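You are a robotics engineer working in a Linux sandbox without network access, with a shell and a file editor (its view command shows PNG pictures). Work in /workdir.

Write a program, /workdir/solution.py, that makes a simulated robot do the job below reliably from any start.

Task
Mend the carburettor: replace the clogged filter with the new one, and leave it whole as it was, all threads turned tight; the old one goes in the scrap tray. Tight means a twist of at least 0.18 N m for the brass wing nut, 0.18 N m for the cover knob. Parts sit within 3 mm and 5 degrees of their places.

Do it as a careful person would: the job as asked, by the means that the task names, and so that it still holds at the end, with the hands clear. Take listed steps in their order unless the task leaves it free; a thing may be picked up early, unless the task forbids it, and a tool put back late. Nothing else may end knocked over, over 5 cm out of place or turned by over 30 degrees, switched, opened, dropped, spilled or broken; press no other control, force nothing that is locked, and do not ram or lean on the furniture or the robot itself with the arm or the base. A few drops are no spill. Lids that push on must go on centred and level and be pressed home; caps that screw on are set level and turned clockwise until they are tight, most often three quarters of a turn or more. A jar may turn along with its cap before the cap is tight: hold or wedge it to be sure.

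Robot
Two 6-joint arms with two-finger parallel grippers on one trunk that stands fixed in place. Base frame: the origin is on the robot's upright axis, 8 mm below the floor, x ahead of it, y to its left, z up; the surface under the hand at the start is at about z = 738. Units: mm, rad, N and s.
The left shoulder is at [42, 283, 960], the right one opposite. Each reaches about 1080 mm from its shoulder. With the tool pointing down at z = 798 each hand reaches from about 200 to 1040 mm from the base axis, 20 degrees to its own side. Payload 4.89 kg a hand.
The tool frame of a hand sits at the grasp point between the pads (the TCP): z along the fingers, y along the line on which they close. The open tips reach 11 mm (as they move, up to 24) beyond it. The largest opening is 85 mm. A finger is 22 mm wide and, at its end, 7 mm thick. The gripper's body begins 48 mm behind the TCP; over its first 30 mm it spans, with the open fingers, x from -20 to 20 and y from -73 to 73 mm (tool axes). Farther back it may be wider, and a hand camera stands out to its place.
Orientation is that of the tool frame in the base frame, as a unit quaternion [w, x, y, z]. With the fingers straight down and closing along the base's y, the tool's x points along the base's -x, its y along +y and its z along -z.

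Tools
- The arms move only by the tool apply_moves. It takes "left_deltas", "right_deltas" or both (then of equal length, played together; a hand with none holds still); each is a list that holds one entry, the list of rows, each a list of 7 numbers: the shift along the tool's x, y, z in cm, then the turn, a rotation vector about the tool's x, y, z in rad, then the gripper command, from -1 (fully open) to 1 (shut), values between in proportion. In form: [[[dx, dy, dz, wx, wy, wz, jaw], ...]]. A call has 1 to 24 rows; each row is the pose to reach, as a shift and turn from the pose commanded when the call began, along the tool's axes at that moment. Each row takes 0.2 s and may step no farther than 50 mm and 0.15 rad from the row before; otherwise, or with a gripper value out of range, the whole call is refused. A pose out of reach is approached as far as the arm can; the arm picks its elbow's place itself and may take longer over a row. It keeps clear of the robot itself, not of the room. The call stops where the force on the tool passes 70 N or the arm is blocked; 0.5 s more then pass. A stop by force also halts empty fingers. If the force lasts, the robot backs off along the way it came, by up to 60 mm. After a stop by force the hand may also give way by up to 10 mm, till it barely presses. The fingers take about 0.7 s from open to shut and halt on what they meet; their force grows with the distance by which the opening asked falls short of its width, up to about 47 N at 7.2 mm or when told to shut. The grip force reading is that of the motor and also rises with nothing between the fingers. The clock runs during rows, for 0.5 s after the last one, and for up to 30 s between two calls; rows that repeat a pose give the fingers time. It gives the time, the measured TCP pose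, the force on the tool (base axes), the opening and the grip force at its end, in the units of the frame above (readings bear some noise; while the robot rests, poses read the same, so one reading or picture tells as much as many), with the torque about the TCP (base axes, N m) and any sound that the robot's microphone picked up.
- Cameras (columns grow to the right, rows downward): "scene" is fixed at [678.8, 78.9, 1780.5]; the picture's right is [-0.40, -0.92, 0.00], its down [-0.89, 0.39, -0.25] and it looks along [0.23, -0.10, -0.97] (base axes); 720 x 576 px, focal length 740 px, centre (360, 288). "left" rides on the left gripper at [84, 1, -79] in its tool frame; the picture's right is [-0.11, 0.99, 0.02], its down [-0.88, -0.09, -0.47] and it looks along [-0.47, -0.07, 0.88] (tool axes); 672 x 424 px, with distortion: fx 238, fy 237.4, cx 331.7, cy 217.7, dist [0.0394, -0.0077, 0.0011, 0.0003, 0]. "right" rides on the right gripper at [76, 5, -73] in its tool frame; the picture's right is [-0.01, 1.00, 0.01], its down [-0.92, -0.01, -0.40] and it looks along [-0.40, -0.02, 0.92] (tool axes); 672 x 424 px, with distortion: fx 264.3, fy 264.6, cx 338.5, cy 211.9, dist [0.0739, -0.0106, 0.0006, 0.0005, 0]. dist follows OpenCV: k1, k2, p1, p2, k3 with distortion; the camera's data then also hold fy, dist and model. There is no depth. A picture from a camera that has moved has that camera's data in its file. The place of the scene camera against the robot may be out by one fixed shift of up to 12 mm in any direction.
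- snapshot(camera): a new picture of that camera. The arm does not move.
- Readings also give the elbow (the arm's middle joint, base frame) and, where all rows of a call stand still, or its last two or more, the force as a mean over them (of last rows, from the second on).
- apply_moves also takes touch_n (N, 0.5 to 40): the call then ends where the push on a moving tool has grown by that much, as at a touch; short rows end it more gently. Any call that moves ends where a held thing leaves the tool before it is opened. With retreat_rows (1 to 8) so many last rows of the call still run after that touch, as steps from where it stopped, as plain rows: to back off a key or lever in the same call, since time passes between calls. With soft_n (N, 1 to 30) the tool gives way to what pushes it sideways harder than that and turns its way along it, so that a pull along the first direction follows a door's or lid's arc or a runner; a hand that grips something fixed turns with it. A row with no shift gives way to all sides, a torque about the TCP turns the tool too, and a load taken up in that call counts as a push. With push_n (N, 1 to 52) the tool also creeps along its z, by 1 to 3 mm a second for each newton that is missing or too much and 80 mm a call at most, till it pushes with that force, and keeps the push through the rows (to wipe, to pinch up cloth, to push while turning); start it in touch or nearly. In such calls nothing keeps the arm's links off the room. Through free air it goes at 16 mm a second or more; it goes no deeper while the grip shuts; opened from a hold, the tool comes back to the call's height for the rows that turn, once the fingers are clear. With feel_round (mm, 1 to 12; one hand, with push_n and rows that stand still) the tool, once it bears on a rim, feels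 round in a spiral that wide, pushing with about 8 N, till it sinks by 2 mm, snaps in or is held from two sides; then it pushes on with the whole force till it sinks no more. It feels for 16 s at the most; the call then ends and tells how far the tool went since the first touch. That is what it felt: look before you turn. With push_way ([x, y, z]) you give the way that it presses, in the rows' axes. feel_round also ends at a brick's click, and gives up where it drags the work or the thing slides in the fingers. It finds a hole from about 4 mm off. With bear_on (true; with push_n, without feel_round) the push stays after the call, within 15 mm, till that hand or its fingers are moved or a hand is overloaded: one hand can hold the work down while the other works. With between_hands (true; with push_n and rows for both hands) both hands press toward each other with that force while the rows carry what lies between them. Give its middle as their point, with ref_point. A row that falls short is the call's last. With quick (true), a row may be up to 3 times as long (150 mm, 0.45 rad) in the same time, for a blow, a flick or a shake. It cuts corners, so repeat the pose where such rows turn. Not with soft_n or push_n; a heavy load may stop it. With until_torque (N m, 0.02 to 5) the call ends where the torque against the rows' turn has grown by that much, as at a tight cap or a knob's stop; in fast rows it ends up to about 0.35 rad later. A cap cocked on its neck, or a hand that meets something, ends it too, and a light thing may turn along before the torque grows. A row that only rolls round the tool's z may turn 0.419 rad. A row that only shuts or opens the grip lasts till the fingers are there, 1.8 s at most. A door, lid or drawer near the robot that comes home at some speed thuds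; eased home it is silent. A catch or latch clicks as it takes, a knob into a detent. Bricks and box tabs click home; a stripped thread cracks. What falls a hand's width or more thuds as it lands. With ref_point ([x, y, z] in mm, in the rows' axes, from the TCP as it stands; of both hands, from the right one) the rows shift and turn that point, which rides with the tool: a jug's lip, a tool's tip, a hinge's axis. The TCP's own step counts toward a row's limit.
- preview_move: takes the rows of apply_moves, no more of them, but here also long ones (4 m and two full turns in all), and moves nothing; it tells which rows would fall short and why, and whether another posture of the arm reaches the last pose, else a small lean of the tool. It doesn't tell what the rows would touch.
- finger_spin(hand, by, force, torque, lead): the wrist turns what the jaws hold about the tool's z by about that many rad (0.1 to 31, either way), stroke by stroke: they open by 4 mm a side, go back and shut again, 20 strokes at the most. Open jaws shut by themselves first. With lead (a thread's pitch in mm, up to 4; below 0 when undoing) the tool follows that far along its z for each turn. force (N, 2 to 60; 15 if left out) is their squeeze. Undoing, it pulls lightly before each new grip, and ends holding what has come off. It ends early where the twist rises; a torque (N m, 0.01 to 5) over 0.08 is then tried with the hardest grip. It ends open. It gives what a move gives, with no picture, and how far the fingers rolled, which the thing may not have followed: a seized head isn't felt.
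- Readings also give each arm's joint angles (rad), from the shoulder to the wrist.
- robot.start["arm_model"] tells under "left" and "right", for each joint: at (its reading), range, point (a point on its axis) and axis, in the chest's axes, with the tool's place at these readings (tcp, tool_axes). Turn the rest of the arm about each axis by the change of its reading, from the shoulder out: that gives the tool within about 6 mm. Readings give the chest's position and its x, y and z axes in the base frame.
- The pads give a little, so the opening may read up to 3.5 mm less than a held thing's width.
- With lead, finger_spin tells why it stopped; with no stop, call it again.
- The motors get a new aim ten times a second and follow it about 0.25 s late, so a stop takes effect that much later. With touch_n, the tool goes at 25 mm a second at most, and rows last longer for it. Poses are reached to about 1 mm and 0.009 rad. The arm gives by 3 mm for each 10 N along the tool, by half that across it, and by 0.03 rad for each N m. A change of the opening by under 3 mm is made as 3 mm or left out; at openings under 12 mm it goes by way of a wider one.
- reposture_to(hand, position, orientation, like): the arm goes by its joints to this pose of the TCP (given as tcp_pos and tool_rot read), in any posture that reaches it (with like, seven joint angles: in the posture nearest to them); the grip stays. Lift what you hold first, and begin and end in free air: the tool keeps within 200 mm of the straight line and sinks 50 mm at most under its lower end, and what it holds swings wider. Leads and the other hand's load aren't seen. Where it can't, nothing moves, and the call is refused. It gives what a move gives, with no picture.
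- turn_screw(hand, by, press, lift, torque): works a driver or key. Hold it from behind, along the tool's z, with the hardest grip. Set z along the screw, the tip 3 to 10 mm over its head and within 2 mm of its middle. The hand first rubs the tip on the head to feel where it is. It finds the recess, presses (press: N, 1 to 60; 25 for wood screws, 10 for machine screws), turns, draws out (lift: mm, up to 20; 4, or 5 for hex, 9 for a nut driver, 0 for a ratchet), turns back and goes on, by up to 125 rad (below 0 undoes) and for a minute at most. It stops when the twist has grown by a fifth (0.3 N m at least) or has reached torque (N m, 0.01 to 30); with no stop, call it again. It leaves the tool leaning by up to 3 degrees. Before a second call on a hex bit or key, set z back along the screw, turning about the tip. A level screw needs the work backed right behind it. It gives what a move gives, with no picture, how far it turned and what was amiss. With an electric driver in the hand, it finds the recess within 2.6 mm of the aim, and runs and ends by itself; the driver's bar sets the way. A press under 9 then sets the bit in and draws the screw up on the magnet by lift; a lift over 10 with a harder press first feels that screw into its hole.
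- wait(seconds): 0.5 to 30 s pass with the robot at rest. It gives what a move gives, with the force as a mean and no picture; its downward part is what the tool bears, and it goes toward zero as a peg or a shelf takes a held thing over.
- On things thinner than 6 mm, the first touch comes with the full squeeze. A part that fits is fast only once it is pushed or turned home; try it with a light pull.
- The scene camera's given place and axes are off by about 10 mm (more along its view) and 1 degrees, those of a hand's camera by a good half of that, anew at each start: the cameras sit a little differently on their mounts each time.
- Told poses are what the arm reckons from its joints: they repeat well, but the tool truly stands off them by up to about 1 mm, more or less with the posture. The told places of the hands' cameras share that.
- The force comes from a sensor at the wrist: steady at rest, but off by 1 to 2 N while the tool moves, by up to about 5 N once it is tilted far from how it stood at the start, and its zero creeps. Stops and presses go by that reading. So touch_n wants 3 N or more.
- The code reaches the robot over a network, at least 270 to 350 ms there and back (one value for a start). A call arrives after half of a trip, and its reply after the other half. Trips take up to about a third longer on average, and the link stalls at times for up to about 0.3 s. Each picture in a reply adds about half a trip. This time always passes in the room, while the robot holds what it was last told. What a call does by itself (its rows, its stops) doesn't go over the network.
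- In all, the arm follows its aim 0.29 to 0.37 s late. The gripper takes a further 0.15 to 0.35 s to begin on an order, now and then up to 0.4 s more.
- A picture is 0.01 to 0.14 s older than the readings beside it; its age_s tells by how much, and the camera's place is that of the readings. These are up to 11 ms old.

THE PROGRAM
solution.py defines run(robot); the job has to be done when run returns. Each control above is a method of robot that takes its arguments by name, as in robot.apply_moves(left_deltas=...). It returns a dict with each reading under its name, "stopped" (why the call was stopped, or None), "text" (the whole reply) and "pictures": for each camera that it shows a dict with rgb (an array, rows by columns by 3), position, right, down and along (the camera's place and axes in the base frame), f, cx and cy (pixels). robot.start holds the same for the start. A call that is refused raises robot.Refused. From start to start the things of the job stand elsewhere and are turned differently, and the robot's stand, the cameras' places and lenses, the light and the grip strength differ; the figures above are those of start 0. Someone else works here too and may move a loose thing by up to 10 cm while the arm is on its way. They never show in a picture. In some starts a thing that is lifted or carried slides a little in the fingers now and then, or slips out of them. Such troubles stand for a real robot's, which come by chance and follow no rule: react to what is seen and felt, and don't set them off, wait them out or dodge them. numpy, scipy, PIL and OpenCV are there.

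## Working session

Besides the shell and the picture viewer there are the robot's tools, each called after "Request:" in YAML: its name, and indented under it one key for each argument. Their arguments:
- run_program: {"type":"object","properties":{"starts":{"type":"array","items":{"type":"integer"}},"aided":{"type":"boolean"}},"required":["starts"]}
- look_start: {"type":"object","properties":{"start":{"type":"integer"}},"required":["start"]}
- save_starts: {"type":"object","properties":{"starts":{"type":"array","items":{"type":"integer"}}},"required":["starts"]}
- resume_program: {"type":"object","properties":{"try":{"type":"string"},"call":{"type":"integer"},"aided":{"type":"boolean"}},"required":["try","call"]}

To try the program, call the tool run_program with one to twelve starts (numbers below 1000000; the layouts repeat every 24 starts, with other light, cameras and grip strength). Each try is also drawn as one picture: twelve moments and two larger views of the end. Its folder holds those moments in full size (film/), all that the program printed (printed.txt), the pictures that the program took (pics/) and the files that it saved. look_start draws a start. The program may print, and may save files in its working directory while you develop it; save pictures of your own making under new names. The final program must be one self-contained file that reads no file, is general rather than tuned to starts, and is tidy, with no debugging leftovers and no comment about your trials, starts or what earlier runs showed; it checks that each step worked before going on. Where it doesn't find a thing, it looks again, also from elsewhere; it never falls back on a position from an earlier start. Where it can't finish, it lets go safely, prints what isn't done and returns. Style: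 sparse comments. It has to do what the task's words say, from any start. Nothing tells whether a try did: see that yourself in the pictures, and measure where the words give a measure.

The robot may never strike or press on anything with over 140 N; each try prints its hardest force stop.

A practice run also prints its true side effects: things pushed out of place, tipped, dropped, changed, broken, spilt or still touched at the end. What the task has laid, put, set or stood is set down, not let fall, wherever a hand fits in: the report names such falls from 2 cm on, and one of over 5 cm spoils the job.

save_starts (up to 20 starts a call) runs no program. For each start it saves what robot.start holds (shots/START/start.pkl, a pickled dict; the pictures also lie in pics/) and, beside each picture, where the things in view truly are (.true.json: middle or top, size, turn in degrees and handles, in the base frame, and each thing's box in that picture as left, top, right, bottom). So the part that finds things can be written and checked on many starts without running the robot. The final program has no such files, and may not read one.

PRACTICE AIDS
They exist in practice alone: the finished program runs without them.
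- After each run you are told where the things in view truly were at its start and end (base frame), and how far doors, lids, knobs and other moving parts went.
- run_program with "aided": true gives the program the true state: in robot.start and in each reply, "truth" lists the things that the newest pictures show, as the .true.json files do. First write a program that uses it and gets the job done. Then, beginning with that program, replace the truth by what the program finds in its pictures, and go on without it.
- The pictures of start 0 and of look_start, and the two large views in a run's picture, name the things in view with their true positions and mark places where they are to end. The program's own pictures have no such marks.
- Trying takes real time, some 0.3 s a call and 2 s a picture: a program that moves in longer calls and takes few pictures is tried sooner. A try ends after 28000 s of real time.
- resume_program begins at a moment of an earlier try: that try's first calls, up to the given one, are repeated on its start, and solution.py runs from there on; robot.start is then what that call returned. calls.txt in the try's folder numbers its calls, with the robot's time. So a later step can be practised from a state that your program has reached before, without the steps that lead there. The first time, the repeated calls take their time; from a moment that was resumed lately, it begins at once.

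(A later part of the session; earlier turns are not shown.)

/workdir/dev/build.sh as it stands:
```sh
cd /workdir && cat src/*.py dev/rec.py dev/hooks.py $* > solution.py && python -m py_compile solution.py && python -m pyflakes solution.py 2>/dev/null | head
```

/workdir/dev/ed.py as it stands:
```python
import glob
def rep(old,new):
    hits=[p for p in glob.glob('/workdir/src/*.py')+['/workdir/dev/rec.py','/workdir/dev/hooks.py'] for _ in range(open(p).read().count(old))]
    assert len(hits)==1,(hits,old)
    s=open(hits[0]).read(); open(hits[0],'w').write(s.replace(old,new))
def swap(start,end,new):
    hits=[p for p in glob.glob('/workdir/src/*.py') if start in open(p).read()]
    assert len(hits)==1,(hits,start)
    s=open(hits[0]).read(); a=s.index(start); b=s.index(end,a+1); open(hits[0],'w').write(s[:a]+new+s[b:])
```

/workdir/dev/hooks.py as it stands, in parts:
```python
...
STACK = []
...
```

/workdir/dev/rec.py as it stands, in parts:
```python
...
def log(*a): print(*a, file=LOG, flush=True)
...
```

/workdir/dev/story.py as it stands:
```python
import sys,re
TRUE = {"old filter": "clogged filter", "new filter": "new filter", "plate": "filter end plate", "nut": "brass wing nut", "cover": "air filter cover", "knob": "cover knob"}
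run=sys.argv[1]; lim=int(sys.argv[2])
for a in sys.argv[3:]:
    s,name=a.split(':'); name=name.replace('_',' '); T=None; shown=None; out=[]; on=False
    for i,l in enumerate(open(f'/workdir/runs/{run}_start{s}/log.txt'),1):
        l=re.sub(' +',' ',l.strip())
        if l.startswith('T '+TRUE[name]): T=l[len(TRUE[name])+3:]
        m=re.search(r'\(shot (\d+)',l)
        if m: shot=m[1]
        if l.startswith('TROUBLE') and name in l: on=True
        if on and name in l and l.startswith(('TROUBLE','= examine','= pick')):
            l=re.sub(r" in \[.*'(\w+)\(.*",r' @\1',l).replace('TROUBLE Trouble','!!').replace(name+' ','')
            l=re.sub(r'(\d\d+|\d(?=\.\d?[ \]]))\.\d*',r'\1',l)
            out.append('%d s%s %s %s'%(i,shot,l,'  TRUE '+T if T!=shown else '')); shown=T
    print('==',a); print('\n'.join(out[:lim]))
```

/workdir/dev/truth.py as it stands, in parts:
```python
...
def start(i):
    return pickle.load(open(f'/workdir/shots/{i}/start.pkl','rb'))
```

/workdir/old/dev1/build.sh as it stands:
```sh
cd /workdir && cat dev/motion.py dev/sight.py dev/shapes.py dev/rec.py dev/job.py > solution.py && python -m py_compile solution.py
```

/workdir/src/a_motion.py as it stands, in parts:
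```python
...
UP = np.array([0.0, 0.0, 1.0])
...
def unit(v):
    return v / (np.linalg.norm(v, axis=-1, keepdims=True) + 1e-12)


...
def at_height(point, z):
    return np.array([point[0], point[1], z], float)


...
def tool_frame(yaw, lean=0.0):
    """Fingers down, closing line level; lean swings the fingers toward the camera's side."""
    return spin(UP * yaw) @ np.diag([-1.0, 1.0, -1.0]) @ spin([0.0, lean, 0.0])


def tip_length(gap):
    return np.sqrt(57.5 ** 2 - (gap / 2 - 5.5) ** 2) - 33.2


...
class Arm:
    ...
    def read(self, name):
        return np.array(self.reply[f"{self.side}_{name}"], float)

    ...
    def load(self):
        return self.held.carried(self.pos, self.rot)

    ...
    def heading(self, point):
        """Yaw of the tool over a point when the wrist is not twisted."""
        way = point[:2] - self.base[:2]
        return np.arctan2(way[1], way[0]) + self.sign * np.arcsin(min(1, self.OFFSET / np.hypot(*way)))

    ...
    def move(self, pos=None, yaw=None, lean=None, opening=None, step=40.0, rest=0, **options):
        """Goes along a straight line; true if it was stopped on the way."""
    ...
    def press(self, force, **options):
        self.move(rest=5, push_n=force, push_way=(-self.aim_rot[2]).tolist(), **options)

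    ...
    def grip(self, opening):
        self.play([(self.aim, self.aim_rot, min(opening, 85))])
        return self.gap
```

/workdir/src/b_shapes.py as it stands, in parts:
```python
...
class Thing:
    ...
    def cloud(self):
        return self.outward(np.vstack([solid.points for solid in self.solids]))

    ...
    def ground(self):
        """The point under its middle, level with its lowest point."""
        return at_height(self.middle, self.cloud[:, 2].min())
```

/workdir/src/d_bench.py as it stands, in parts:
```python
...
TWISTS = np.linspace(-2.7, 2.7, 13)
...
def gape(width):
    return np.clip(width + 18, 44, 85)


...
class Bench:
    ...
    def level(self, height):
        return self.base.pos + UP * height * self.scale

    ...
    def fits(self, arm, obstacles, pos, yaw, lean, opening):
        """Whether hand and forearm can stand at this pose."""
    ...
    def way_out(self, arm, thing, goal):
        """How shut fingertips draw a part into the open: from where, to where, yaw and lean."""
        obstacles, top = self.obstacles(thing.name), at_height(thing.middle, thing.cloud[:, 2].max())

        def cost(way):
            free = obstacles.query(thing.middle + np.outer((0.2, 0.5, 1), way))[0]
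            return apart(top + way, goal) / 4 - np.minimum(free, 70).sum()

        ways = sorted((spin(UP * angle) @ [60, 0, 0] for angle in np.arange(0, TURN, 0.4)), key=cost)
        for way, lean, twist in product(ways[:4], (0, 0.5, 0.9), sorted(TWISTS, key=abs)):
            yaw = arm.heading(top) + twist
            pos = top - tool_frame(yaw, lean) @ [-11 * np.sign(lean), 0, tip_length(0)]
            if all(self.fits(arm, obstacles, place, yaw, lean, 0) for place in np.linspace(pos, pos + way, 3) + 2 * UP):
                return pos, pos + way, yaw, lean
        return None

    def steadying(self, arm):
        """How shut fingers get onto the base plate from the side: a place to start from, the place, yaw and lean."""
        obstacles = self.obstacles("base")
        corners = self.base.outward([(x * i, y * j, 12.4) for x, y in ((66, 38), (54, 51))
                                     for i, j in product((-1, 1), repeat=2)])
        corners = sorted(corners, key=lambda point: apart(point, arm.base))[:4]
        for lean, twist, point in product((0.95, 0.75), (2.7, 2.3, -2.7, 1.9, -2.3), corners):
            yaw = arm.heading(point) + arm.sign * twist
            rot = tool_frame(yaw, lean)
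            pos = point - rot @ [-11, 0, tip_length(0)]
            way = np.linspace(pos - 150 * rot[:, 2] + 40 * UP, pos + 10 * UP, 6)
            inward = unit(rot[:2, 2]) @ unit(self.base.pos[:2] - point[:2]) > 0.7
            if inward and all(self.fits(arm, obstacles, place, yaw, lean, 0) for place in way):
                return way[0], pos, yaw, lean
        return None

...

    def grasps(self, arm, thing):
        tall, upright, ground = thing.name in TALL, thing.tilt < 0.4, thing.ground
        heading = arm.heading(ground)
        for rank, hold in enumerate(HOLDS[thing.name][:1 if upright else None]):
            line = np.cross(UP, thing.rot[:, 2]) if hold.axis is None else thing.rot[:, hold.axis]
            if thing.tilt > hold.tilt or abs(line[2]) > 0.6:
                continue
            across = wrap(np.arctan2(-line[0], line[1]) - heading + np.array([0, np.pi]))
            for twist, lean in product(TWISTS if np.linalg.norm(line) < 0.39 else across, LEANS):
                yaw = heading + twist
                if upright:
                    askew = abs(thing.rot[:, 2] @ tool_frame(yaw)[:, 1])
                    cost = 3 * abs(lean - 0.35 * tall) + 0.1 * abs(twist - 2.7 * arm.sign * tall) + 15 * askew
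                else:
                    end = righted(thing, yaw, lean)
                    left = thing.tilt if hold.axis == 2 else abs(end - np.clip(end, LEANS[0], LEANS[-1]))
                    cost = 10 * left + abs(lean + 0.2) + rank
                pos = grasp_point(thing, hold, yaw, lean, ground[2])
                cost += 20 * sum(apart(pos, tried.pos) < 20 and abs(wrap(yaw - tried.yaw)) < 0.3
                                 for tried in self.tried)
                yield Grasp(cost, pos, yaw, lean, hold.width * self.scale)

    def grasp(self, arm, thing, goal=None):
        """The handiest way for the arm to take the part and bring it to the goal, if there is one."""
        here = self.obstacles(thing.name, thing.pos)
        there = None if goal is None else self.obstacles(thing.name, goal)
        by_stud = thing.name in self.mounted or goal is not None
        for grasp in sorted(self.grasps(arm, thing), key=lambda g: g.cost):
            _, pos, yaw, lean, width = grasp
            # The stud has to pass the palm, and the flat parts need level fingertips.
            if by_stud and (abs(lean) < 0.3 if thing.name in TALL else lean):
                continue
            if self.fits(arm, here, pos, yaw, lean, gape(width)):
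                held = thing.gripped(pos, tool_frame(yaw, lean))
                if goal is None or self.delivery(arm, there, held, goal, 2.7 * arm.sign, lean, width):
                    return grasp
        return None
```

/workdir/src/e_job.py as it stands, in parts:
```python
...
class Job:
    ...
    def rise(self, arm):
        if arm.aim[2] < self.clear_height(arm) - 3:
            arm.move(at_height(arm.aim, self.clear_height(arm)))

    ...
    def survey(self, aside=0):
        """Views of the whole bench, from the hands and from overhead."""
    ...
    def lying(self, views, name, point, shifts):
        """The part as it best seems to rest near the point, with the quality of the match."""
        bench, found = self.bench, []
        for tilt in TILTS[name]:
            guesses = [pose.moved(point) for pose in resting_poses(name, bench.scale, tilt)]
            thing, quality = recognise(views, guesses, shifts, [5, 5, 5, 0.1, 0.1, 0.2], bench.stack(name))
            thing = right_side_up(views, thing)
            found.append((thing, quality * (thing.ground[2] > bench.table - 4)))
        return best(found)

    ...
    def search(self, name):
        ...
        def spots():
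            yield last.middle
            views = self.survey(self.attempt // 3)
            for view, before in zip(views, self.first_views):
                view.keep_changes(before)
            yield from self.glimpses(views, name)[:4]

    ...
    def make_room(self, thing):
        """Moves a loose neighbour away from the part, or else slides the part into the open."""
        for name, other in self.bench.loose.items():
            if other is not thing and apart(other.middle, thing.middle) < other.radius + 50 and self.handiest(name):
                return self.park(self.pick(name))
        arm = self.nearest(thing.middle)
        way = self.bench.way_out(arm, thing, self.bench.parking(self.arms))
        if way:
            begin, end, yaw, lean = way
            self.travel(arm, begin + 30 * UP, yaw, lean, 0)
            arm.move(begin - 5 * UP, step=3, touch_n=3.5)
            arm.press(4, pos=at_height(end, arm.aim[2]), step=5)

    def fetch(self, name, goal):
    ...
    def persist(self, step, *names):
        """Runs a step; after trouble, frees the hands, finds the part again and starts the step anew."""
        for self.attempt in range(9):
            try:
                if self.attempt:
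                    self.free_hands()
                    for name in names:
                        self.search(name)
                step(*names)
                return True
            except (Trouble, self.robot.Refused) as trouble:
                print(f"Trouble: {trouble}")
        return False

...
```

Request:
run_program:
  starts: [230,235,244,245,246,247,248,249,250,251,252,253]
  aided: true

```text
start 230: the program ran to its end; ended at 614 s after 312 calls; force stops 0; side effects: ac cover on the floor; picture: runs/035_start230/film.png
truly, at the start (base frame, mm): mower carburettor middle [864.0, 186.0, 797.0], turned -65.0 degrees; new filter middle [908.0, 422.0, 760.0], turned -126.0 degrees; air filter cover middle [864.0, 186.0, 817.0], turned -65.0 degrees; cover knob middle [864.0, 186.0, 867.0], turned -65.0 degrees; scrap tray top [1001.0, -55.0, 729.0], turned -89.0 degrees; air cleaner board middle [952.0, 475.0, 730.0], turned -82.0 degrees
truly, at the end (base frame, mm): mower carburettor middle [864.0, 186.0, 797.0], turned -65.0 degrees; new filter middle [908.0, 422.0, 760.0], turned -126.0 degrees; filter end plate middle [864.0, 186.0, 831.0], turned -65.0 degrees; brass wing nut middle [864.0, 186.0, 845.0], turned 141.0 degrees; cover knob middle [714.0, 95.0, 734.0], turned -70.0 degrees; clogged filter middle [864.0, 186.0, 801.0], turned -65.0 degrees; scrap tray top [1002.0, -55.0, 729.0], turned -90.0 degrees
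Trouble: the cover slipped out of the fingers
Trouble: the cover is not to be found
Trouble: the cover is not to be found
Trouble: the cover is not to be found
Trouble: the cover is not to be found
Trouble: the cover is not to be found
Trouble: the cover is not to be found
Trouble: the cover is not to be found
Trouble: the cover is not to be found
Not done: take off cover
Not done: take off nut
Not done: take off plate
Not done: scrap old filter
Not done: put back new filter
Not done: put back plate
Not done: put back nut
Not done: put back cover
Not done: put back knob

start 235: the program ran to its end; ended at 1175 s after 553 calls; force stops 0; side effects: none; picture: runs/035_start235/film.png
truly, at the start (base frame, mm): mower carburettor middle [815.0, -95.0, 790.0], turned -72.0 degrees; new filter middle [873.0, 117.0, 755.0], turned 168.0 degrees; air filter cover middle [815.0, -95.0, 810.0], turned -72.0 degrees; cover knob middle [815.0, -95.0, 858.0], turned -72.0 degrees; scrap tray top [859.0, -389.0, 725.0], turned -110.0 degrees; scrap tray middle [859.0, -389.0, 735.0], turned -110.0 degrees
truly, at the end (base frame, mm): mower carburettor middle [815.0, -95.0, 790.0], turned -72.0 degrees; new filter middle [816.0, -95.0, 795.0], turned 157.0 degrees; filter end plate middle [815.0, -94.0, 823.0], turned -68.0 degrees; air filter cover middle [816.0, -95.0, 810.0], turned -75.0 degrees; brass wing nut middle [815.0, -95.0, 835.0], turned 77.0 degrees; cover knob middle [815.0, -95.0, 858.0], turned 128.0 degrees; clogged filter middle [864.0, -388.0, 749.0], turned -94.0 degrees; scrap tray top [859.0, -389.0, 725.0], turned -110.0 degrees
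Trouble: the nut slipped out of the fingers
Trouble: the plate slipped out of the fingers
Trouble: no hand gets at the nut
The filter is changed, both threads are tight, and the old filter is in the scrap tray.

start 244: the program ran to its end; ended at 1578 s after 731 calls; force stops 0; side effects: none; picture: runs/035_start244/film.png
truly, at the start (base frame, mm): mower carburettor middle [827.0, 28.0, 802.0], turned -108.0 degrees; new filter middle [885.0, 352.0, 769.0], turned 107.0 degrees; air filter cover middle [827.0, 28.0, 821.0], turned -108.0 degrees; cover knob middle [827.0, 28.0, 867.0], turned -108.0 degrees; scrap tray top [904.0, -209.0, 740.0], turned -103.0 degrees
truly, at the end (base frame, mm): mower carburettor middle [827.0, 29.0, 802.0], turned -109.0 degrees; air filter cover middle [827.0, 29.0, 821.0], turned -109.0 degrees; cover knob middle [827.0, 29.0, 867.0], turned -87.0 degrees; clogged filter middle [906.0, -208.0, 764.0], turned -125.0 degrees; scrap tray top [904.0, -209.0, 740.0], turned -103.0 degrees
Trouble: the cover slipped out of the fingers
Trouble: the nut slipped out of the fingers
Trouble: the new filter slipped out of the fingers
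Trouble: the nut slipped out of the fingers
Trouble: the nut slipped out of the fingers
Trouble: the right hand was stopped in row 1 (right hand): the held thing left the tool; the commanded pose is now the measured one
Trouble: the knob is not where it was
Trouble: the knob slipped out of the fingers
The filter is changed, both threads are tight, and the old filter is in the scrap tray.

start 245: the program ran to its end; ended at 1252 s after 603 calls; force stops 0; side effects: none; picture: runs/035_start245/film.png
truly, at the start (base frame, mm): mower carburettor middle [837.0, 135.0, 802.0], turned -93.0 degrees; new filter middle [844.0, 384.0, 761.0], turned -128.0 degrees; air filter cover middle [837.0, 135.0, 823.0], turned -93.0 degrees; cover knob middle [837.0, 135.0, 878.0], turned 78.0 degrees; scrap tray top [946.0, -122.0, 729.0], turned -127.0 degrees
truly, at the end (base frame, mm): mower carburettor middle [837.0, 135.0, 802.0], turned -93.0 degrees; air filter cover middle [836.0, 136.0, 823.0], turned -93.0 degrees; cover knob middle [837.0, 135.0, 876.0], turned 25.0 degrees; clogged filter middle [948.0, -120.0, 756.0], turned -110.0 degrees; scrap tray top [946.0, -122.0, 729.0], turned -127.0 degrees
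Trouble: the nut slipped out of the fingers
Trouble: the plate slipped out of the fingers
Trouble: the plate slipped out of the fingers
The filter is changed, both threads are tight, and the old filter is in the scrap tray.

start 246: the program ran to its end; ended at 1010 s after 347 calls; force stops 0; side effects: none; picture: runs/035_start246/film.png
truly, at the start (base frame, mm): mower carburettor middle [830.0, 99.0, 789.0], turned -37.0 degrees; new filter middle [969.0, 361.0, 755.0], turned 139.0 degrees; air filter cover middle [830.0, 99.0, 807.0], turned -37.0 degrees; cover knob middle [830.0, 99.0, 853.0], turned -37.0 degrees; scrap tray top [965.0, -89.0, 727.0], turned -57.0 degrees
truly, at the end (base frame, mm): mower carburettor middle [830.0, 99.0, 789.0], turned -37.0 degrees; new filter middle [969.0, 361.0, 755.0], turned 139.0 degrees; filter end plate middle [830.0, 99.0, 820.0], turned -37.0 degrees; air filter cover middle [676.0, 194.0, 760.0], turned -32.0 degrees; brass wing nut middle [722.0, 54.0, 729.0], turned 58.0 degrees; cover knob middle [706.0, -37.0, 731.0], turned -150.0 degrees; clogged filter middle [830.0, 99.0, 793.0], turned -37.0 degrees; scrap tray top [965.0, -89.0, 727.0], turned -57.0 degrees
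Trouble: the nut slipped out of the fingers
Trouble: no hand gets at the nut
Trouble: no hand gets at the nut
Trouble: no hand gets at the nut
Trouble: no hand gets at the nut
Trouble: no hand gets at the nut
Trouble: no hand gets at the nut
Trouble: the fingers did not close on the nut
Trouble: the left hand was stopped in row 1 (left hand): the held thing left the tool; the commanded pose is now the measured one
Not done: take off nut
Not done: take off plate
Not done: scrap old filter
Not done: put back new filter
Not done: put back plate
Not done: put back nut
Not done: put back cover
Not done: put back knob

start 247: the program ran to its end; ended at 1070 s after 539 calls; force stops 0; side effects: none; picture: runs/035_start247/film.png
truly, at the start (base frame, mm): mower carburettor middle [832.0, 184.0, 798.0], turned -64.0 degrees; new filter middle [746.0, 349.0, 752.0], turned 46.0 degrees; air filter cover middle [832.0, 184.0, 818.0], turned -64.0 degrees; cover knob middle [832.0, 184.0, 869.0], turned -162.0 degrees; scrap tray top [887.0, -90.0, 730.0], turned -72.0 degrees
truly, at the end (base frame, mm): mower carburettor middle [828.0, 186.0, 798.0], turned -68.0 degrees; air filter cover middle [828.0, 186.0, 818.0], turned -68.0 degrees; cover knob middle [828.0, 186.0, 868.0], turned 161.0 degrees; clogged filter middle [888.0, -90.0, 756.0], turned -85.0 degrees; scrap tray top [887.0, -90.0, 730.0], turned -72.0 degrees
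Trouble: the nut slipped out of the fingers
Trouble: the plate slipped out of the fingers
The filter is changed, both threads are tight, and the old filter is in the scrap tray.

start 248: the program ran to its end; ended at 1370 s after 662 calls; force stops 0; side effects: ac old was dropped, not set down; picture: runs/035_start248/film.png
truly, at the start (base frame, mm): mower carburettor middle [805.0, 77.0, 813.0], turned -77.0 degrees; new filter middle [895.0, 278.0, 774.0], turned -35.0 degrees; air filter cover middle [805.0, 77.0, 833.0], turned -77.0 degrees; cover knob middle [805.0, 77.0, 886.0], turned 63.0 degrees; scrap tray top [922.0, -118.0, 743.0], turned -66.0 degrees
truly, at the end (base frame, mm): mower carburettor middle [805.0, 77.0, 813.0], turned -77.0 degrees; air filter cover middle [805.0, 76.0, 833.0], turned -77.0 degrees; cover knob middle [805.0, 77.0, 884.0], turned -173.0 degrees; clogged filter middle [887.0, -106.0, 769.0], turned -90.0 degrees
Trouble: the old filter slipped out of the fingers
Trouble: the plate slipped out of the fingers
Trouble: the plate is not where it was
Trouble: the nut slipped out of the fingers
Trouble: the nut is not where it was
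The filter is changed, both threads are tight, and the old filter is in the scrap tray.

start 249: the program ran to its end; ended at 1383 s after 691 calls; force stops 0; side effects: none; picture: runs/035_start249/film.png
truly, at the start (base frame, mm): mower carburettor middle [808.0, 90.0, 792.0], turned -89.0 degrees; new filter middle [960.0, 319.0, 751.0], turned 173.0 degrees; air filter cover middle [808.0, 90.0, 812.0], turned -89.0 degrees; cover knob middle [808.0, 90.0, 861.0], turned -89.0 degrees; scrap tray top [923.0, -143.0, 727.0], turned -115.0 degrees
truly, at the end (base frame, mm): mower carburettor middle [809.0, 91.0, 792.0], turned -89.0 degrees; air filter cover middle [809.0, 91.0, 812.0], turned -87.0 degrees; cover knob middle [809.0, 91.0, 861.0], turned -41.0 degrees; clogged filter middle [925.0, -148.0, 751.0], turned -105.0 degrees; scrap tray top [923.0, -143.0, 727.0], turned -115.0 degrees
Trouble: the nut slipped out of the fingers
Trouble: the new filter slipped out of the fingers
Trouble: the plate slipped out of the fingers
Trouble: the fingers did not close on the nut
Trouble: the fingers did not close on the nut
The filter is changed, both threads are tight, and the old filter is in the scrap tray.

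start 250: the program ran to its end; ended at 1314 s after 612 calls; force stops 0; side effects: none; picture: runs/035_start250/film.png
truly, at the start (base frame, mm): mower carburettor middle [918.0, 169.0, 805.0], turned -118.0 degrees; new filter middle [799.0, 419.0, 770.0], turned -84.0 degrees; air filter cover middle [918.0, 169.0, 824.0], turned -118.0 degrees; cover knob middle [918.0, 169.0, 873.0], turned 86.0 degrees; scrap tray top [974.0, -120.0, 741.0], turned -76.0 degrees; air cleaner board middle [890.0, 434.0, 741.0], turned -90.0 degrees
truly, at the end (base frame, mm): mower carburettor middle [919.0, 169.0, 805.0], turned -118.0 degrees; air filter cover middle [919.0, 169.0, 824.0], turned -116.0 degrees; cover knob middle [919.0, 169.0, 871.0], turned -64.0 degrees; clogged filter middle [976.0, -113.0, 765.0], turned -132.0 degrees; scrap tray top [974.0, -120.0, 741.0], turned -76.0 degrees
Trouble: the new filter slipped out of the fingers
Trouble: the plate slipped out of the fingers
Trouble: the nut slipped out of the fingers
Trouble: the nut slipped out of the fingers
The filter is changed, both threads are tight, and the old filter is in the scrap tray.

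start 251: the program ran to its end; ended at 1380 s after 682 calls; force stops 0; side effects: none; picture: runs/035_start251/film.png
truly, at the start (base frame, mm): mower carburettor middle [837.0, 100.0, 795.0], turned -62.0 degrees; new filter middle [976.0, 335.0, 760.0], turned -63.0 degrees; air filter cover middle [837.0, 100.0, 814.0], turned -62.0 degrees; cover knob middle [837.0, 100.0, 861.0], turned -62.0 degrees; scrap tray top [892.0, -145.0, 732.0], turned -48.0 degrees; air cleaner board middle [908.0, 394.0, 732.0], turned -63.0 degrees; scrap tray middle [892.0, -145.0, 743.0], turned -48.0 degrees
truly, at the end (base frame, mm): mower carburettor middle [838.0, 100.0, 795.0], turned -61.0 degrees; air filter cover middle [839.0, 100.0, 814.0], turned -61.0 degrees; cover knob middle [838.0, 100.0, 861.0], turned 79.0 degrees; clogged filter middle [897.0, -147.0, 756.0], turned -78.0 degrees; scrap tray top [892.0, -145.0, 732.0], turned -48.0 degrees
Trouble: the nut slipped out of the fingers
Trouble: the plate slipped out of the fingers
Trouble: the plate slipped out of the fingers
Trouble: the cover slipped out of the fingers
Trouble: the knob is not where it was
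The filter is changed, both threads are tight, and the old filter is in the scrap tray.

start 252: the program ran to its end; ended at 1832 s after 888 calls; force stops 0; side effects: none; picture: runs/035_start252/film.png
truly, at the start (base frame, mm): mower carburettor middle [906.0, 167.0, 811.0], turned -5.0 degrees; new filter middle [869.0, 423.0, 770.0], turned -13.0 degrees; air filter cover middle [906.0, 167.0, 832.0], turned -5.0 degrees; cover knob middle [906.0, 167.0, 885.0], turned -5.0 degrees; scrap tray top [1011.0, -56.0, 738.0], turned -89.0 degrees
truly, at the end (base frame, mm): mower carburettor middle [906.0, 167.0, 811.0], turned -5.0 degrees; air filter cover middle [906.0, 167.0, 832.0], turned -6.0 degrees; cover knob middle [906.0, 167.0, 885.0], turned -73.0 degrees; clogged filter middle [1000.0, -94.0, 765.0], turned -20.0 degrees; scrap tray top [1011.0, -56.0, 738.0], turned -89.0 degrees
Trouble: the cover slipped out of the fingers
Trouble: the plate slipped out of the fingers
Trouble: the new filter slipped out of the fingers
Trouble: something is in the way of the new filter
Trouble: the new filter slipped out of the fingers
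Trouble: the nut slipped out of the fingers
Trouble: the knob is not where it was
The filter is changed, both threads are tight, and the old filter is in the scrap tray.

start 253: the program ran to its end; ended at 846 s after 336 calls; force stops 0; side effects: none; picture: runs/035_start253/film.png
truly, at the start (base frame, mm): mower carburettor middle [823.0, 156.0, 807.0], turned -128.0 degrees; new filter middle [788.0, 380.0, 769.0], turned 123.0 degrees; air filter cover middle [823.0, 156.0, 827.0], turned -128.0 degrees; cover knob middle [823.0, 156.0, 877.0], turned -128.0 degrees; scrap tray top [860.0, -85.0, 740.0], turned -114.0 degrees
truly, at the end (base frame, mm): mower carburettor middle [823.0, 157.0, 807.0], turned -128.0 degrees; new filter middle [788.0, 380.0, 769.0], turned 123.0 degrees; filter end plate middle [823.0, 157.0, 841.0], turned -128.0 degrees; air filter cover middle [720.0, 12.0, 776.0], turned -140.0 degrees; brass wing nut middle [753.0, 143.0, 756.0], turned -95.0 degrees; cover knob middle [644.0, 225.0, 745.0], turned 142.0 degrees; clogged filter middle [823.0, 157.0, 812.0], turned -128.0 degrees; scrap tray top [860.0, -85.0, 740.0], turned -114.0 degrees
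Trouble: the nut slipped out of the fingers
Trouble: no hand gets at the nut
Trouble: no hand gets at the nut
Trouble: no hand gets at the nut
Trouble: no hand gets at the nut
Trouble: no hand gets at the nut
Trouble: no hand gets at the nut
Trouble: no hand gets at the nut
Trouble: no hand gets at the nut
Not done: take off nut
Not done: take off plate
Not done: scrap old filter
Not done: put back new filter
Not done: put back plate
Not done: put back nut
Not done: put back cover
Not done: put back knob
```

```bash
cd /workdir && python dev/sum.py 035 | cut -c1-260; python dev/story.py 035 22 246:nut 253:nut | cut -c1-200; grep -n "make_room" -A4 runs/035_start246/log.txt | cut -c1-190 | head -50
```

```text
035_start230 tw [] holds 1 low 1 tr 9
035_start235 fil(1,0,t0,z0) pla(0,1,t0,z-1) nut(0,0,t0,z0) cov(1,0,t0,z0) kno(0,0,t0,z-1) carb(0,0,y0) covyaw -3 tw [(7, 0.38, 0.39), (7, 0.44, 0.47)] holds 4 low 11 tr 3
035_start244 fil(0,1,t0,z0) pla(0,1,t0,z0) nut(0,0,t0,z0) cov(0,0,t0,z0) kno(0,0,t0,z0) carb(0,1,y-1) covyaw 0 tw [(12, 0.4, 0.48), (4, 0.39, 0.48)] holds 4 low 10 tr 8
035_start245 fil(0,1,t0,z0) pla(0,0,t0,z-1) nut(0,0,t0,z0) cov(-1,1,t0,z0) kno(0,0,t0,z0) carb(0,0,y0) covyaw 0 tw [(10, 0.5, 0.62), (8, 0.44, 0.55)] holds 4 low 9 tr 3
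035_start246 tw [] holds 2 low 2 tr 9
035_start247 fil(0,0,t0,z0) pla(0,0,t0,z0) nut(0,0,t0,z0) cov(0,0,t0,z0) kno(0,0,t0,z0) carb(-4,2,y-4) covyaw 0 tw [(6, 0.41, 0.49), (10, 0.49, 0.75)] holds 4 low 9 tr 2
035_start248 fil(0,0,t0,z0) pla(1,0,t0,z0) nut(0,0,t0,z0) cov(0,-1,t0,z0) kno(0,0,t0,z0) carb(0,0,y0) covyaw 0 tw [(11, 0.38, 0.44), (9, 0.42, 0.55)] holds 4 low 11 tr 5
035_start249 fil(0,0,t0,z0) pla(0,-1,t0,z0) nut(0,0,t0,z0) cov(0,0,t0,z0) kno(0,0,t0,z1) carb(1,1,y0) covyaw 2 tw [(10, 0.42, 0.47), (11, 0.45, 0.45)] holds 4 low 12 tr 5
035_start250 fil(0,1,t0,z0) pla(0,1,t0,z0) nut(0,0,t0,z0) cov(0,0,t0,z0) kno(0,0,t0,z0) carb(1,0,y0) covyaw 1 tw [(7, 0.39, 0.42), (7, 0.41, 0.56)] holds 4 low 11 tr 4
035_start251 fil(0,-1,t0,z0) pla(1,-1,t0,z0) nut(0,0,t0,z0) cov(1,0,t0,z0) kno(0,0,t0,z0) carb(1,0,y1) covyaw 0 tw [(16, 0.45, 0.51), (6, 0.42, 0.45)] holds 4 low 13 tr 5
035_start252 fil(-37,256,t0,z-45) pla(-906,-167,t0,z-843) nut(-906,-167,t0,z-851) cov(0,0,t0,z0) kno(0,0,t0,z0) carb(0,0,y0) covyaw -1 tw [(13, 0.44, 0.49), (6, 0.41, 0.53)] holds 4 low 17 tr 7
035_start253 tw [] holds 2 low 2 tr 9
== 246:nut
351 s41 !! the slipped out of the fingers @park   TRUE [744, 74, 730] yaw 50 tilt 88 [717, 743]
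463 s44 = examine([786 89 888]) (<[750 69 730] tilt 1.54 yaw -2.29> 0.67) 
573 s47 = examine([746 71 730]) (<[796 132 745] tilt 1.58 yaw 0.54> 0.59) 
578 s47 !! no hand gets at the @pick 
690 s50 = examine([797 128 745]) (<[750 69 730] tilt 1.59 yaw -2.25> 0.66) 
776 s53 = examine([747 71 730]) (<[750 69 729] tilt 1.56 yaw -2.24> 0.73) 
787 s53 !! no hand gets at the @pick   TRUE [744, 73, 729] yaw 53 tilt 96 [717, 741]
902 s56 = examine([746 71 729]) (<[795 132 745] tilt 1.57 yaw 0.37> 0.60) 
1012 s59 = examine([797 128 745]) (<[751 70 731] tilt 1.74 yaw -2.16> 0.62) 
1023 s59 !! no hand gets at the @pick   TRUE [744, 70, 729] yaw 52 tilt 96 [717, 741]
1138 s62 = examine([748 72 730]) (<[749 65 730] tilt 1.64 yaw -2.27> 0.64) 
1150 s62 !! no hand gets at the @pick   TRUE [739, 68, 729] yaw 52 tilt 96 [717, 741]
1265 s65 = examine([746 68 730]) (<[743 62 730] tilt 1.60 yaw -2.26> 0.67) 
1276 s65 !! no hand gets at the @pick   TRUE [730, 65, 729] yaw 54 tilt 96 [717, 741]
1367 s68 = examine([739 65 730]) (<[735 59 732] tilt 1.76 yaw -2.19> 0.67) 
1378 s68 !! no hand gets at the @pick   TRUE [724, 62, 729] yaw 55 tilt 96 [717, 741]
1490 s71 = examine([732 62 731]) (<[729 57 730] tilt 1.62 yaw -2.20> 0.71) 
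1504 s71 !! the fingers did not close on the @pick   TRUE [722, 58, 729] yaw 60 tilt 98 [717, 741]
1618 s74 = examine([725 60 730]) (<[728 50 731] tilt 1.66 yaw -2.18> 0.68)   TRUE [723, 55, 729] yaw 56 tilt 96 [717, 741]
1632 s74 !! the left hand was stopped in row 1 (left hand): the held thing left the tool; the commanded pose is now the measured one @pick   TRUE [722, 53, 731] yaw 57 tilt 95 [717, 744]
== 253:nut
379 s44 !! the slipped out of the fingers @park   TRUE [753, 143, 756] yaw -95 tilt 0 [748, 764]
467 s47 = examine([753 142 913]) (<[753 143 748] tilt 0.01 yaw 1.51> 0.76) 
476 s47 !! no hand gets at the @pick 
542 s50 = examine([753 143 752]) (<[753 143 748] tilt 0.01 yaw 1.49> 0.75) 
552 s50 !! no hand gets at the @pick 
642 s53 = examine([753 143 752]) (<[753 143 748] tilt 0.01 yaw 1.50> 0.75) 
652 s53 !! no hand gets at the @pick 
742 s56 = examine([753 143 752]) (<[753 143 748] tilt 0.00 yaw 1.50> 0.76) 
752 s56 !! no hand gets at the @pick 
842 s59 = examine([753 143 752]) (<[753 143 747] tilt 0.00 yaw 1.50> 0.76) 
852 s59 !! no hand gets at the @pick 
918 s62 = examine([753 142 752]) (<[753 143 748] tilt 0.00 yaw 1.50> 0.76) 
928 s62 !! no hand gets at the @pick 
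1018 s65 = examine([753 143 752]) (<[753 143 748] tilt 0.01 yaw 1.50> 0.73) 
1028 s65 !! no hand gets at the @pick 
1118 s68 = examine([753 143 753]) (<[753 143 748] tilt 0.01 yaw 1.51> 0.75) 
1128 s68 !! no hand gets at the @pick 
576:>>> make_room(<nut [796.3 132.3 745.3] tilt 1.58 yaw 0.54>)
577-= parking((left right)) [657.   66.  722.7]
578-TROUBLE Trouble no hand gets at the nut in ['take_off(nut)', 'pick(nut)']
579-> free_hands()
580-> search(nut)
--
779:>>> make_room(<nut [750.   69.3 729.8] tilt 1.56 yaw -2.24>)
780-= parking((left right)) [651.   54.  722.7]
781-   #232 t593 l  n5 [ 0.    0.    0.    0.    0.    1.66 -1.  ]  p [746.8, 72.5, 889.7] q6 0.447 F [-1.0, 0.1, -0.5] M [-0.02, -0.13, 0.0] g 85.2 0.1 
782-   #233 t595 l  n1 [ 0.62  0.02  0.    0.    0.   -0.01  1.  ]  p [746.9, 72.4, 889.4] q6 0.449 F [-1.2, 0.0, -0.2] M [0.01, -0.16, -0.01] g 0.0 28.5 
783-   #234 t597 l  n3 [ 0.    0.   98.68  0.    0.    0.    1.  ]  p [746.1, 72.5, 791.1] q6 0.449 F [-1.0, 0.2, -0.2] M [-0.03, -0.12, 0.02] g 0.0 28.2 
--
1015:>>> make_room(<nut [751.6  70.  731.5] tilt 1.74 yaw -2.16>)
1016-= parking((left right)) [651.   63.  722.7]
1017-   #256 t693 l  n5 [ 0.    0.    0.    0.    0.    1.65 -1.  ]  p [795.9, 128.0, 888.5] q6 0.447 F [-1.6, 0.1, 0.2] M [0.01, -0.23, 0.02] g 85.2 0.0 
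1018-   #257 t694 l  n2 [ 61.06 -42.34   0.     0.     0.     0.09   1.  ]  p [746.9, 72.1, 888.2] q6 0.452 F [-0.9, 0.2, 0.8] M [-0.01, -0.09, 0.0] g 0.0 7.2 
1019-   #258 t696 l  n3 [ 0.    0.   97.14  0.    0.    0.    1.  ]  p [747.5, 71.9, 791.1] q6 0.452 F [-1.2, 0.6, 0.1] M [-0.06, -0.15, 0.03] g 0.0 25.2 
--
1141:>>> make_room(<nut [749.3  65.5 730.7] tilt 1.64 yaw -2.27>)
1142-= parking((left right)) [648.   69.  722.7]
1143-   #272 t752 l  n6 [ 0.   0.   0.  -0.  -0.  -2.1 -1. ]  p [748.6, 73.1, 887.9] q6 0.002 F [-1.6, 0.1, 0.7] M [0.01, -0.22, 0.0] g 84.8 0.1 
1144-   #273 t754 l  n1 [ 0.74 -4.53  0.    0.    0.    0.01  1.  ]  p [747.0, 68.0, 888.0] q6 0.0 F [-1.0, 0.0, -0.1] M [0.03, -0.14, 0.02] g 0.0 34.5 
1145-   #274 t756 l  n3 [ 0.    0.   97.81  0.    0.    0.    1.  ]  p [746.2, 68.4, 790.1] q6 0.0 F [-1.2, -0.4, -0.1] M [0.07, -0.18, 0.03] g 0.0 34.7 
--
1268:>>> make_room(<nut [743.2  62.9 730.8] tilt 1.60 yaw -2.26>)
1269-= parking((left right)) [ 759.  -129.   722.7]
1270-   #288 t812 l  n6 [ 0.   0.   0.  -0.  -0.  -2.1 -1. ]  p [746.2, 68.2, 889.8] q6 0.002 F [-1.2, -0.3, 0.1] M [0.06, -0.14, 0.01] g 84.8 0.1 
1271-   #289 t814 l  n1 [ 5.07 -4.32  0.    0.    0.    0.    1.  ]  p [740.4, 66.1, 889.7] q6 0.005 F [-1.1, 0.2, 0.1] M [0.01, -0.14, 0.03] g 0.0 39.1 
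1272-   #290 t816 l  n3 [ 0.    0.   97.74  0.    0.    0.    1.  ]  p [740.1, 66.0, 792.1] q6 0.005 F [-1.6, 0.5, 0.8] M [-0.06, -0.24, 0.04] g 0.0 38.9 
--
1370:>>> make_room(<nut [735.9  59.9 732.4] tilt 1.76 yaw -2.19>)
1371-= parking((left right)) [ 759.  -129.   722.7]
1372-   #304 t872 l  n6 [ 0.   0.   0.  -0.  -0.  -2.1 -1. ]  p [740.1, 66.1, 889.8] q6 0.009 F [-1.5, 0.1, 0.0] M [0.0, -0.21, 0.02] g 85.2 0.0 
1373-   #305 t874 l  n1 [ 6.13 -5.28  0.    0.    0.    0.01  1.  ]  p [732.4, 62.5, 889.5] q6 0.003 F [-1.2, 0.4, 0.9] M [-0.04, -0.16, 0.0] g 0.0 39.8 
1374-   #306 t876 l  n3 [ 0.    0.   96.31  0.    0.    0.    1.  ]  p [733.0, 61.9, 793.7] q6 0.003 F [-1.5, 0.0, 1.2] M [0.04, -0.2, 0.03] g 0.0 38.8 
```

```bash
cd /workdir && sed -n '783,787p;1019,1023p;1145,1150p;1272,1276p;1492,1504p' runs/035_start246/log.txt | cut -c1-330; sed -n 468,476p runs/035_start253/log.txt | cut -c1-200; cat dev/ev.py | head -50
```

```text
   #234 t597 l  n3 [ 0.    0.   98.68  0.    0.    0.    1.  ]  p [746.1, 72.5, 791.1] q6 0.449 F [-1.0, 0.2, -0.2] M [-0.03, -0.12, 0.02] g 0.0 28.2 
   #235 t600 l  n12 [ 0.  0. 35.  0.  0.  0.  1.] {'touch_n': 3.5} p [746.6, 72.1, 760.8] q6 0.45 F [-1.7, 0.1, 0.5] M [-0.02, -0.24, 0.02] g 0.0 28.4 ["stopped in row 12 (left hand): the force on the tool changed by as much as was asked; the commanded pose now lies on the row's line, as far along as t"]
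   #236 t604 l  n17 [ 57.28 -17.88   0.     0.     0.    -0.     1.  ] {'push_n': 4, 'push_way': [-0.0, -0.0, 1.0]} p [693.2, 45.8, 747.1] q6 0.508 F [-1.49, 1.99, 4.24] M [-0.01, -0.17, 0.05] g 0.0 28.4 
      T brass wing nut [744, 73, 729] yaw 53 tilt 96 [717, 741]
TROUBLE Trouble no hand gets at the nut in ['take_off(nut)', 'pick(nut)']
   #258 t696 l  n3 [ 0.    0.   97.14  0.    0.    0.    1.  ]  p [747.5, 71.9, 791.1] q6 0.452 F [-1.2, 0.6, 0.1] M [-0.06, -0.15, 0.03] g 0.0 25.2 
   #259 t700 l  n12 [ 0.  0. 35.  0.  0.  0.  1.] {'touch_n': 3.5} p [747.5, 71.7, 761.2] q6 0.452 F [-0.9, 0.7, 1.1] M [-0.07, -0.18, 0.03] g 0.0 25.5 ["stopped in row 12 (left hand): the force on the tool changed by as much as was asked; the commanded pose now lies on the row's line, as far along as t"]
   #260 t704 l  n17 [ 57.3  -17.81   0.     0.     0.     0.     1.  ] {'push_n': 4, 'push_way': [-0.0, -0.0, 1.0]} p [693.3, 45.1, 747.1] q6 0.51 F [-1.08, 0.12, 3.48] M [0.05, -0.09, 0.02] g 0.0 25.6 
      T brass wing nut [744, 70, 729] yaw 52 tilt 96 [717, 741]
TROUBLE Trouble no hand gets at the nut in ['take_off(nut)', 'pick(nut)']
   #274 t756 l  n3 [ 0.    0.   97.81  0.    0.    0.    1.  ]  p [746.2, 68.4, 790.1] q6 0.0 F [-1.2, -0.4, -0.1] M [0.07, -0.18, 0.03] g 0.0 34.7 
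   #275 t759 l  n12 [ 0.  0. 35.  0.  0.  0.  1.] {'touch_n': 3.5} p [746.4, 67.8, 761.2] q6 0.0 F [-1.0, 0.0, 2.0] M [0.0, -0.12, 0.03] g 0.0 34.7 ["stopped in row 12 (left hand): the force on the tool changed by as much as was asked; the commanded pose now lies on the row's line, as far along as t"]
      T brass wing nut [744, 70, 729] yaw 52 tilt 95 [717, 742]
   #276 t763 l  n17 [ 43.6  -41.22   0.     0.     0.     0.     1.  ] {'push_n': 4, 'push_way': [-0.0, -0.0, 0.9999999999999999]} p [692.5, 42.1, 747.3] q6 0.056 F [-1.77, 0.08, 3.23] M [0.04, -0.13, 0.04] g 0.0 35.5 
      T brass wing nut [739, 68, 729] yaw 52 tilt 96 [717, 741]
TROUBLE Trouble no hand gets at the nut in ['take_off(nut)', 'pick(nut)']
   #290 t816 l  n3 [ 0.    0.   97.74  0.    0.    0.    1.  ]  p [740.1, 66.0, 792.1] q6 0.005 F [-1.6, 0.5, 0.8] M [-0.06, -0.24, 0.04] g 0.0 38.9 
   #291 t819 l  n12 [ 0.  0. 35.  0.  0.  0.  1.] {'touch_n': 3.5} p [740.6, 65.8, 761.3] q6 0.005 F [-1.7, -0.2, 1.3] M [0.01, -0.23, 0.02] g 0.0 39.1 ["stopped in row 12 (left hand): the force on the tool changed by as much as was asked; the commanded pose now lies on the row's line, as far along as t"]
   #292 t823 l  n17 [ 43.36 -41.47   0.     0.     0.     0.     1.  ] {'push_n': 4, 'push_way': [-0.0, -0.0, 1.0]} p [686.3, 39.6, 747.2] q6 0.063 F [-2.05, 0.41, 3.01] M [0.02, -0.18, 0.02] g 0.0 39.4 
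      T brass wing nut [730, 65, 729] yaw 54 tilt 96 [717, 741]
TROUBLE Trouble no hand gets at the nut in ['take_off(nut)', 'pick(nut)']
>> pick(nut)
>>> approach(left nut None)
   #320 t932 l  n5 [ 0.    0.    0.   -0.   -0.   -1.78 -1.  ]  p [732.5, 62.7, 888.9] q6 -0.323 F [-1.7, -0.6, 0.2] M [0.11, -0.24, 0.01] g 84.8 0.1 
   #321 t935 l  n6 [18.28 -5.85  0.   -0.   -0.65 -0.   -0.17]  p [713.9, 69.0, 888.7] q6 -0.323 F [0.5, 1.2, -0.6] M [-0.15, 0.02, -0.08] g 49.6 0.0 
   #322 t936 l  n3 [61.39  0.   80.75  0.    0.    0.   -0.17]  p [714.6, 68.8, 787.1] q6 -0.323 F [0.3, 1.3, 0.1] M [-0.13, 0.04, -0.08] g 49.6 0.1 
= locate(left nut) <nut [729.2  57.7 730.7] tilt 1.62 yaw -2.20>
   #323 t939 l  n1 [23.    0.   30.25  0.    0.    0.   -0.17] {'touch_n': 6} p [714.7, 68.3, 749.8] q6 -0.321 F [0.1, 0.7, 0.5] M [-0.03, 0.06, -0.02] g 49.6 0.1 
   #324 t940 l  n1 [ 1.13 -0.    0.82  0.    0.    0.   -0.17]  p [713.4, 68.5, 747.2] q6 -0.321 F [0.0, 0.7, -0.3] M [-0.06, 0.0, -0.01] g 49.6 0.1 
= locate(left nut) <nut [729.2  57.7 730.7] tilt 1.62 yaw -2.20>
= approach(left nut None) <nut [729.2  57.7 730.7] tilt 1.62 yaw -2.20>
   #325 t942 l  n1 [0.   0.   0.   0.   0.   0.   0.38]  p [713.7, 69.0, 750.1] q6 -0.325 F [-1.12, 3.03, 5.08] M [-0.13, 0.15, -0.11] g 26.8 0.1 
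      T brass wing nut [722, 58, 729] yaw 60 tilt 98 [717, 741]
TROUBLE Trouble the fingers did not close on the nut in ['take_off(nut)', 'pick(nut)']
> take_off(nut)
>> pick(nut)
>>> make_room(<nut [753.2 143.1 748.4] tilt 0.00 yaw 1.51>)
= parking((left right)) [633.   117.   735.51]
   #224 t490 l  n5 [-1.6   0.21  0.    0.08  0.5  -0.29  1.  ]  p [752.7, 140.7, 914.4] q6 -1.649 F [0.3, 1.3, 3.0] M [-0.37, 0.11, -0.03] g 0.0 29.1 
   #225 t491 l  n3 [-44.98   0.    82.33   0.     0.     0.     1.  ]  p [753.1, 141.3, 819.9] q6 -1.651 F [0.6, 1.3, 3.3] M [-0.39, 0.16, 0.0] g 0.0 30.0 
   #226 t494 l  n12 [-16.78   0.    30.72   0.     0.     0.     1.  ] {'touch_n': 3.5} p [753.2, 141.5, 785.0] q6 -1.651 F [1.0, 1.3, 3.6] M [-0.4, 0.21, 0.03] g 0.0 29.5 
   #227 t499 l  n18 [ -4.58 -59.77  -2.5    0.     0.     0.     1.  ] {'push_n': 4, 'push_way': [-0.479425538604203, -0.0, 0.8775825618903726]} p [696.7, 161.3, 781.7] q6 -1.649 F [1.0, 1.1, 3.08] M 
TROUBLE Trouble no hand gets at the nut in ['take_off(nut)', 'pick(nut)']
exec(open('/workdir/dev/off.py').read())
import sys,collections
def cases(pat,names=None):
    for d in [x[:-10] for x in sorted(glob.glob('runs/%s_*/shots.pkl'%pat))]:
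        S=load(d)
        for k,s in enumerate(S):
            if not s.get('stack') or not s.get('truth'): continue
            top=s['stack'][-1]
            if top.startswith('inspect'): kind,name='held',s['held']['name']
            elif top.startswith('locate'):
                name=top[top.index(' ')+1:-1]; kind='mounted' if name in s['mounted'] else 'loose'
            else: continue
            if names and name not in names: continue
            tt=[x for x in s['truth'] if x['name']==TRUE[name] and 'tilt' in x]
            if not tt or tt[0]['tilt']>3: continue
            s['id']='%s:%d'%(d.split('/')[1].replace('_start','/'),k)
            yield s,kind,name,tru(s,name)
class FakeCam:
    def __init__(s,v): s.v=v
    def look(s,*a): return s.v
def mkjob(s):
    j=Job.__new__(Job); b=j.bench=Bench(); b.base=TH(s['base']); b.mounted=dict(s['mounted']); b.loose={k:TH(t) for k,t in s['loose'].items()}; j.threads={}; j.attempt=0
    return j
def one(s,kind,name,t,v,rng):
    j=mkjob(s); b=j.bench
    if kind=='held':
        h=TH(s['held']); h=h.moved(UP*(t.pos[2]-h.pos[2]+rng.uniform(-0.7,3)))
        yaw=np.arctan2(-s['tool'][1][0,1],s['tool'][1][1,1])
        return recognise([v],[h],lattice(0,np.arange(-12,2)),[1,0.3,3,0.01,0.03,0.2],[b.body],tool_frame(yaw))
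    g=b.where(name)
    if apart(g.pos,t.pos)>14: return None,0
    if name not in SHORTEST_THREAD and kind=='mounted': b.mounted[name]=0
    if kind=='mounted': j.track(v)
    return j.match([v],b.where(name))
def evaluate(C,verbose=0):
    R=collections.defaultdict(list); rng=np.random.default_rng(0); out=[]
    for s,kind,name,t in C:
        v=V(s); f,q=one(s,kind,name,t,v,rng)
        if f is None: continue
        yaw=np.arctan2(-s['tool'][1][0,1],s['tool'][1][1,1]); e=(f.middle-t.middle)@(tool_frame(yaw)*[1,1,-1])
        R[name,kind].append([*e,f.tilt,q]); out.append((s,kind,name,t,f,q,e))
    for k in sorted(R):
        a=np.array(R[k]); print('%-11s %-8s n%3d'%(*k,len(a)),'mean',a[:,:3].mean(0).round(1),'sd',a[:,:3].std(0).round(2),'max',np.abs(a[:,:3]).max(0).round(1),'tilt %.3f'%a[:,3].max(),'q',np.percentile(a[:,4],[0,5,50]).round(2))
    return out
def show(out,key,n=12,z=1.4,half=130):
    o=sorted(out,key=key)[:n]
    sheet([draw(V(s),[f],z=z,half=half,others=[mkjob(s).bench.body]) for s,kind,name,t,f,q,e in o],4,labels=['%s q%.2f %s'%(s['id'],q,e.round(1)) for s,kind,name,t,f,q,e in o])
```

```bash
cd /workdir && cat > /tmp/e.py <<'EOF'
exec(open('/workdir/dev/ed.py').read())
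rep('''How shut fingertips draw a part''','''How shut fingertips rake a part''')
swap('''        for way, lean, twist in product(ways[:4]''','''    def steadying''','''        for behind, way, lean, twist in product((1, 0.6, 0), ways[:4], (0, 0.5, 0.9), sorted(TWISTS, key=abs)):
            yaw = arm.heading(top) + twist
            pos = top - tool_frame(yaw, lean) @ [-11 * np.sign(lean), 0, tip_length(0)]
            path = np.linspace(pos - unit(way) * behind * (thing.radius + 18), pos + way, 3)
            if all(self.fits(arm, obstacles, place, yaw, lean, 0) for place in path + 2 * UP):
                return path[0], path[-1], yaw, lean
        return None

''')
rep('''or else slides the part into the open''','''or else rakes the part into the open''')
rep('''            arm.move(begin - 5 * UP, step=3, touch_n=3.5)
            arm.press(4, pos=at_height(end, arm.aim[2]), step=5)
''','''            arm.move(begin - np.ptp(thing.cloud[:, 2]) * UP, step=3, touch_n=3.5)
            arm.press(6, pos=at_height(end, arm.aim[2]), step=5)
''')
rep('''    def grasps(self, arm, thing):''','''    def grasps(self, arm, thing, by_stud):''')
rep('''HOLDS[thing.name][:1 if upright else None]''','''HOLDS[thing.name][:1 if upright and (tall or by_stud) else None]''')
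rep('''self.grasps(arm, thing), key''','''self.grasps(arm, thing, by_stud), key''')
rep('''                    cost = 3 * abs(lean - 0.35 * tall) + 0.1 * abs(twist - 2.7 * arm.sign * tall) + 15 * askew
''','''                    cost = 3 * (abs(lean - 0.35 * tall) + rank) + 0.1 * abs(twist - 2.7 * arm.sign * tall) + 15 * askew
''')
rep('''            found.append((thing, quality * (thing.ground[2] > bench.table - 4)))
''','''            if np.linalg.norm(thing.middle - bench.level(20)) < 52:  # The carburettor's own fittings mislead here.
                quality *= 0.7
            found.append((thing, quality * (thing.ground[2] > bench.table - 4)))
''')
rep('for self.attempt in range(9):','for self.attempt in range(12):')
rep('self.survey(self.attempt // 3)','self.survey(self.attempt // 3 % 3)')
EOF
python /tmp/e.py; ls dev; cat > dev/drops2.py <<'EOF'

_carry = Job.carry; DROPPED = set(); RNG = []
def carry(s, arm, goal, above, *lean):
    if not RNG: RNG.append(np.random.default_rng(int(sum(s.robot.start['left_tcp_pos']) * 10)))
    rng = RNG[0]; name = arm.held.name; key = STACK[0]
    if name == 'nut' and key not in DROPPED:
        DROPPED.add(key); s.rise(arm)
        far = goal if 'take_off' in key else arm.load.pos
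        way = unit(at_height(far - s.bench.base.pos, 0))
        pos = at_height(s.bench.base.pos + way * rng.uniform(12, 95), arm.aim[2])
        log('DROP', name, pos)
        arm.move(pos, arm.heading(pos) + arm.twist, arm.lean)
        arm.grip(gape(arm.width))
    return _carry(s, arm, goal, above, *lean)
Job.carry = carry
EOF
sh dev/build.sh dev/drops2.py; awk 'length>120' src/*.py
```

```text
base.py
build.sh
cal0.py
caly.pkl
col.py
data.py
drops.py
ed.py
ev.py
evcal.py
evex.py
evins.py
evloc.py
evplan.py
ex.py
exp1.py
exp2.py
hooks.py
job.py
mont.py
motion.py
nodrop.py
nutg.py
off.py
pcal.py
pstress.py
rec.py
res.py
shapes.py
sight.py
slides.py
story.py
sum.py
threads.py
top.py
truth.py
tune.py
tw.py
```

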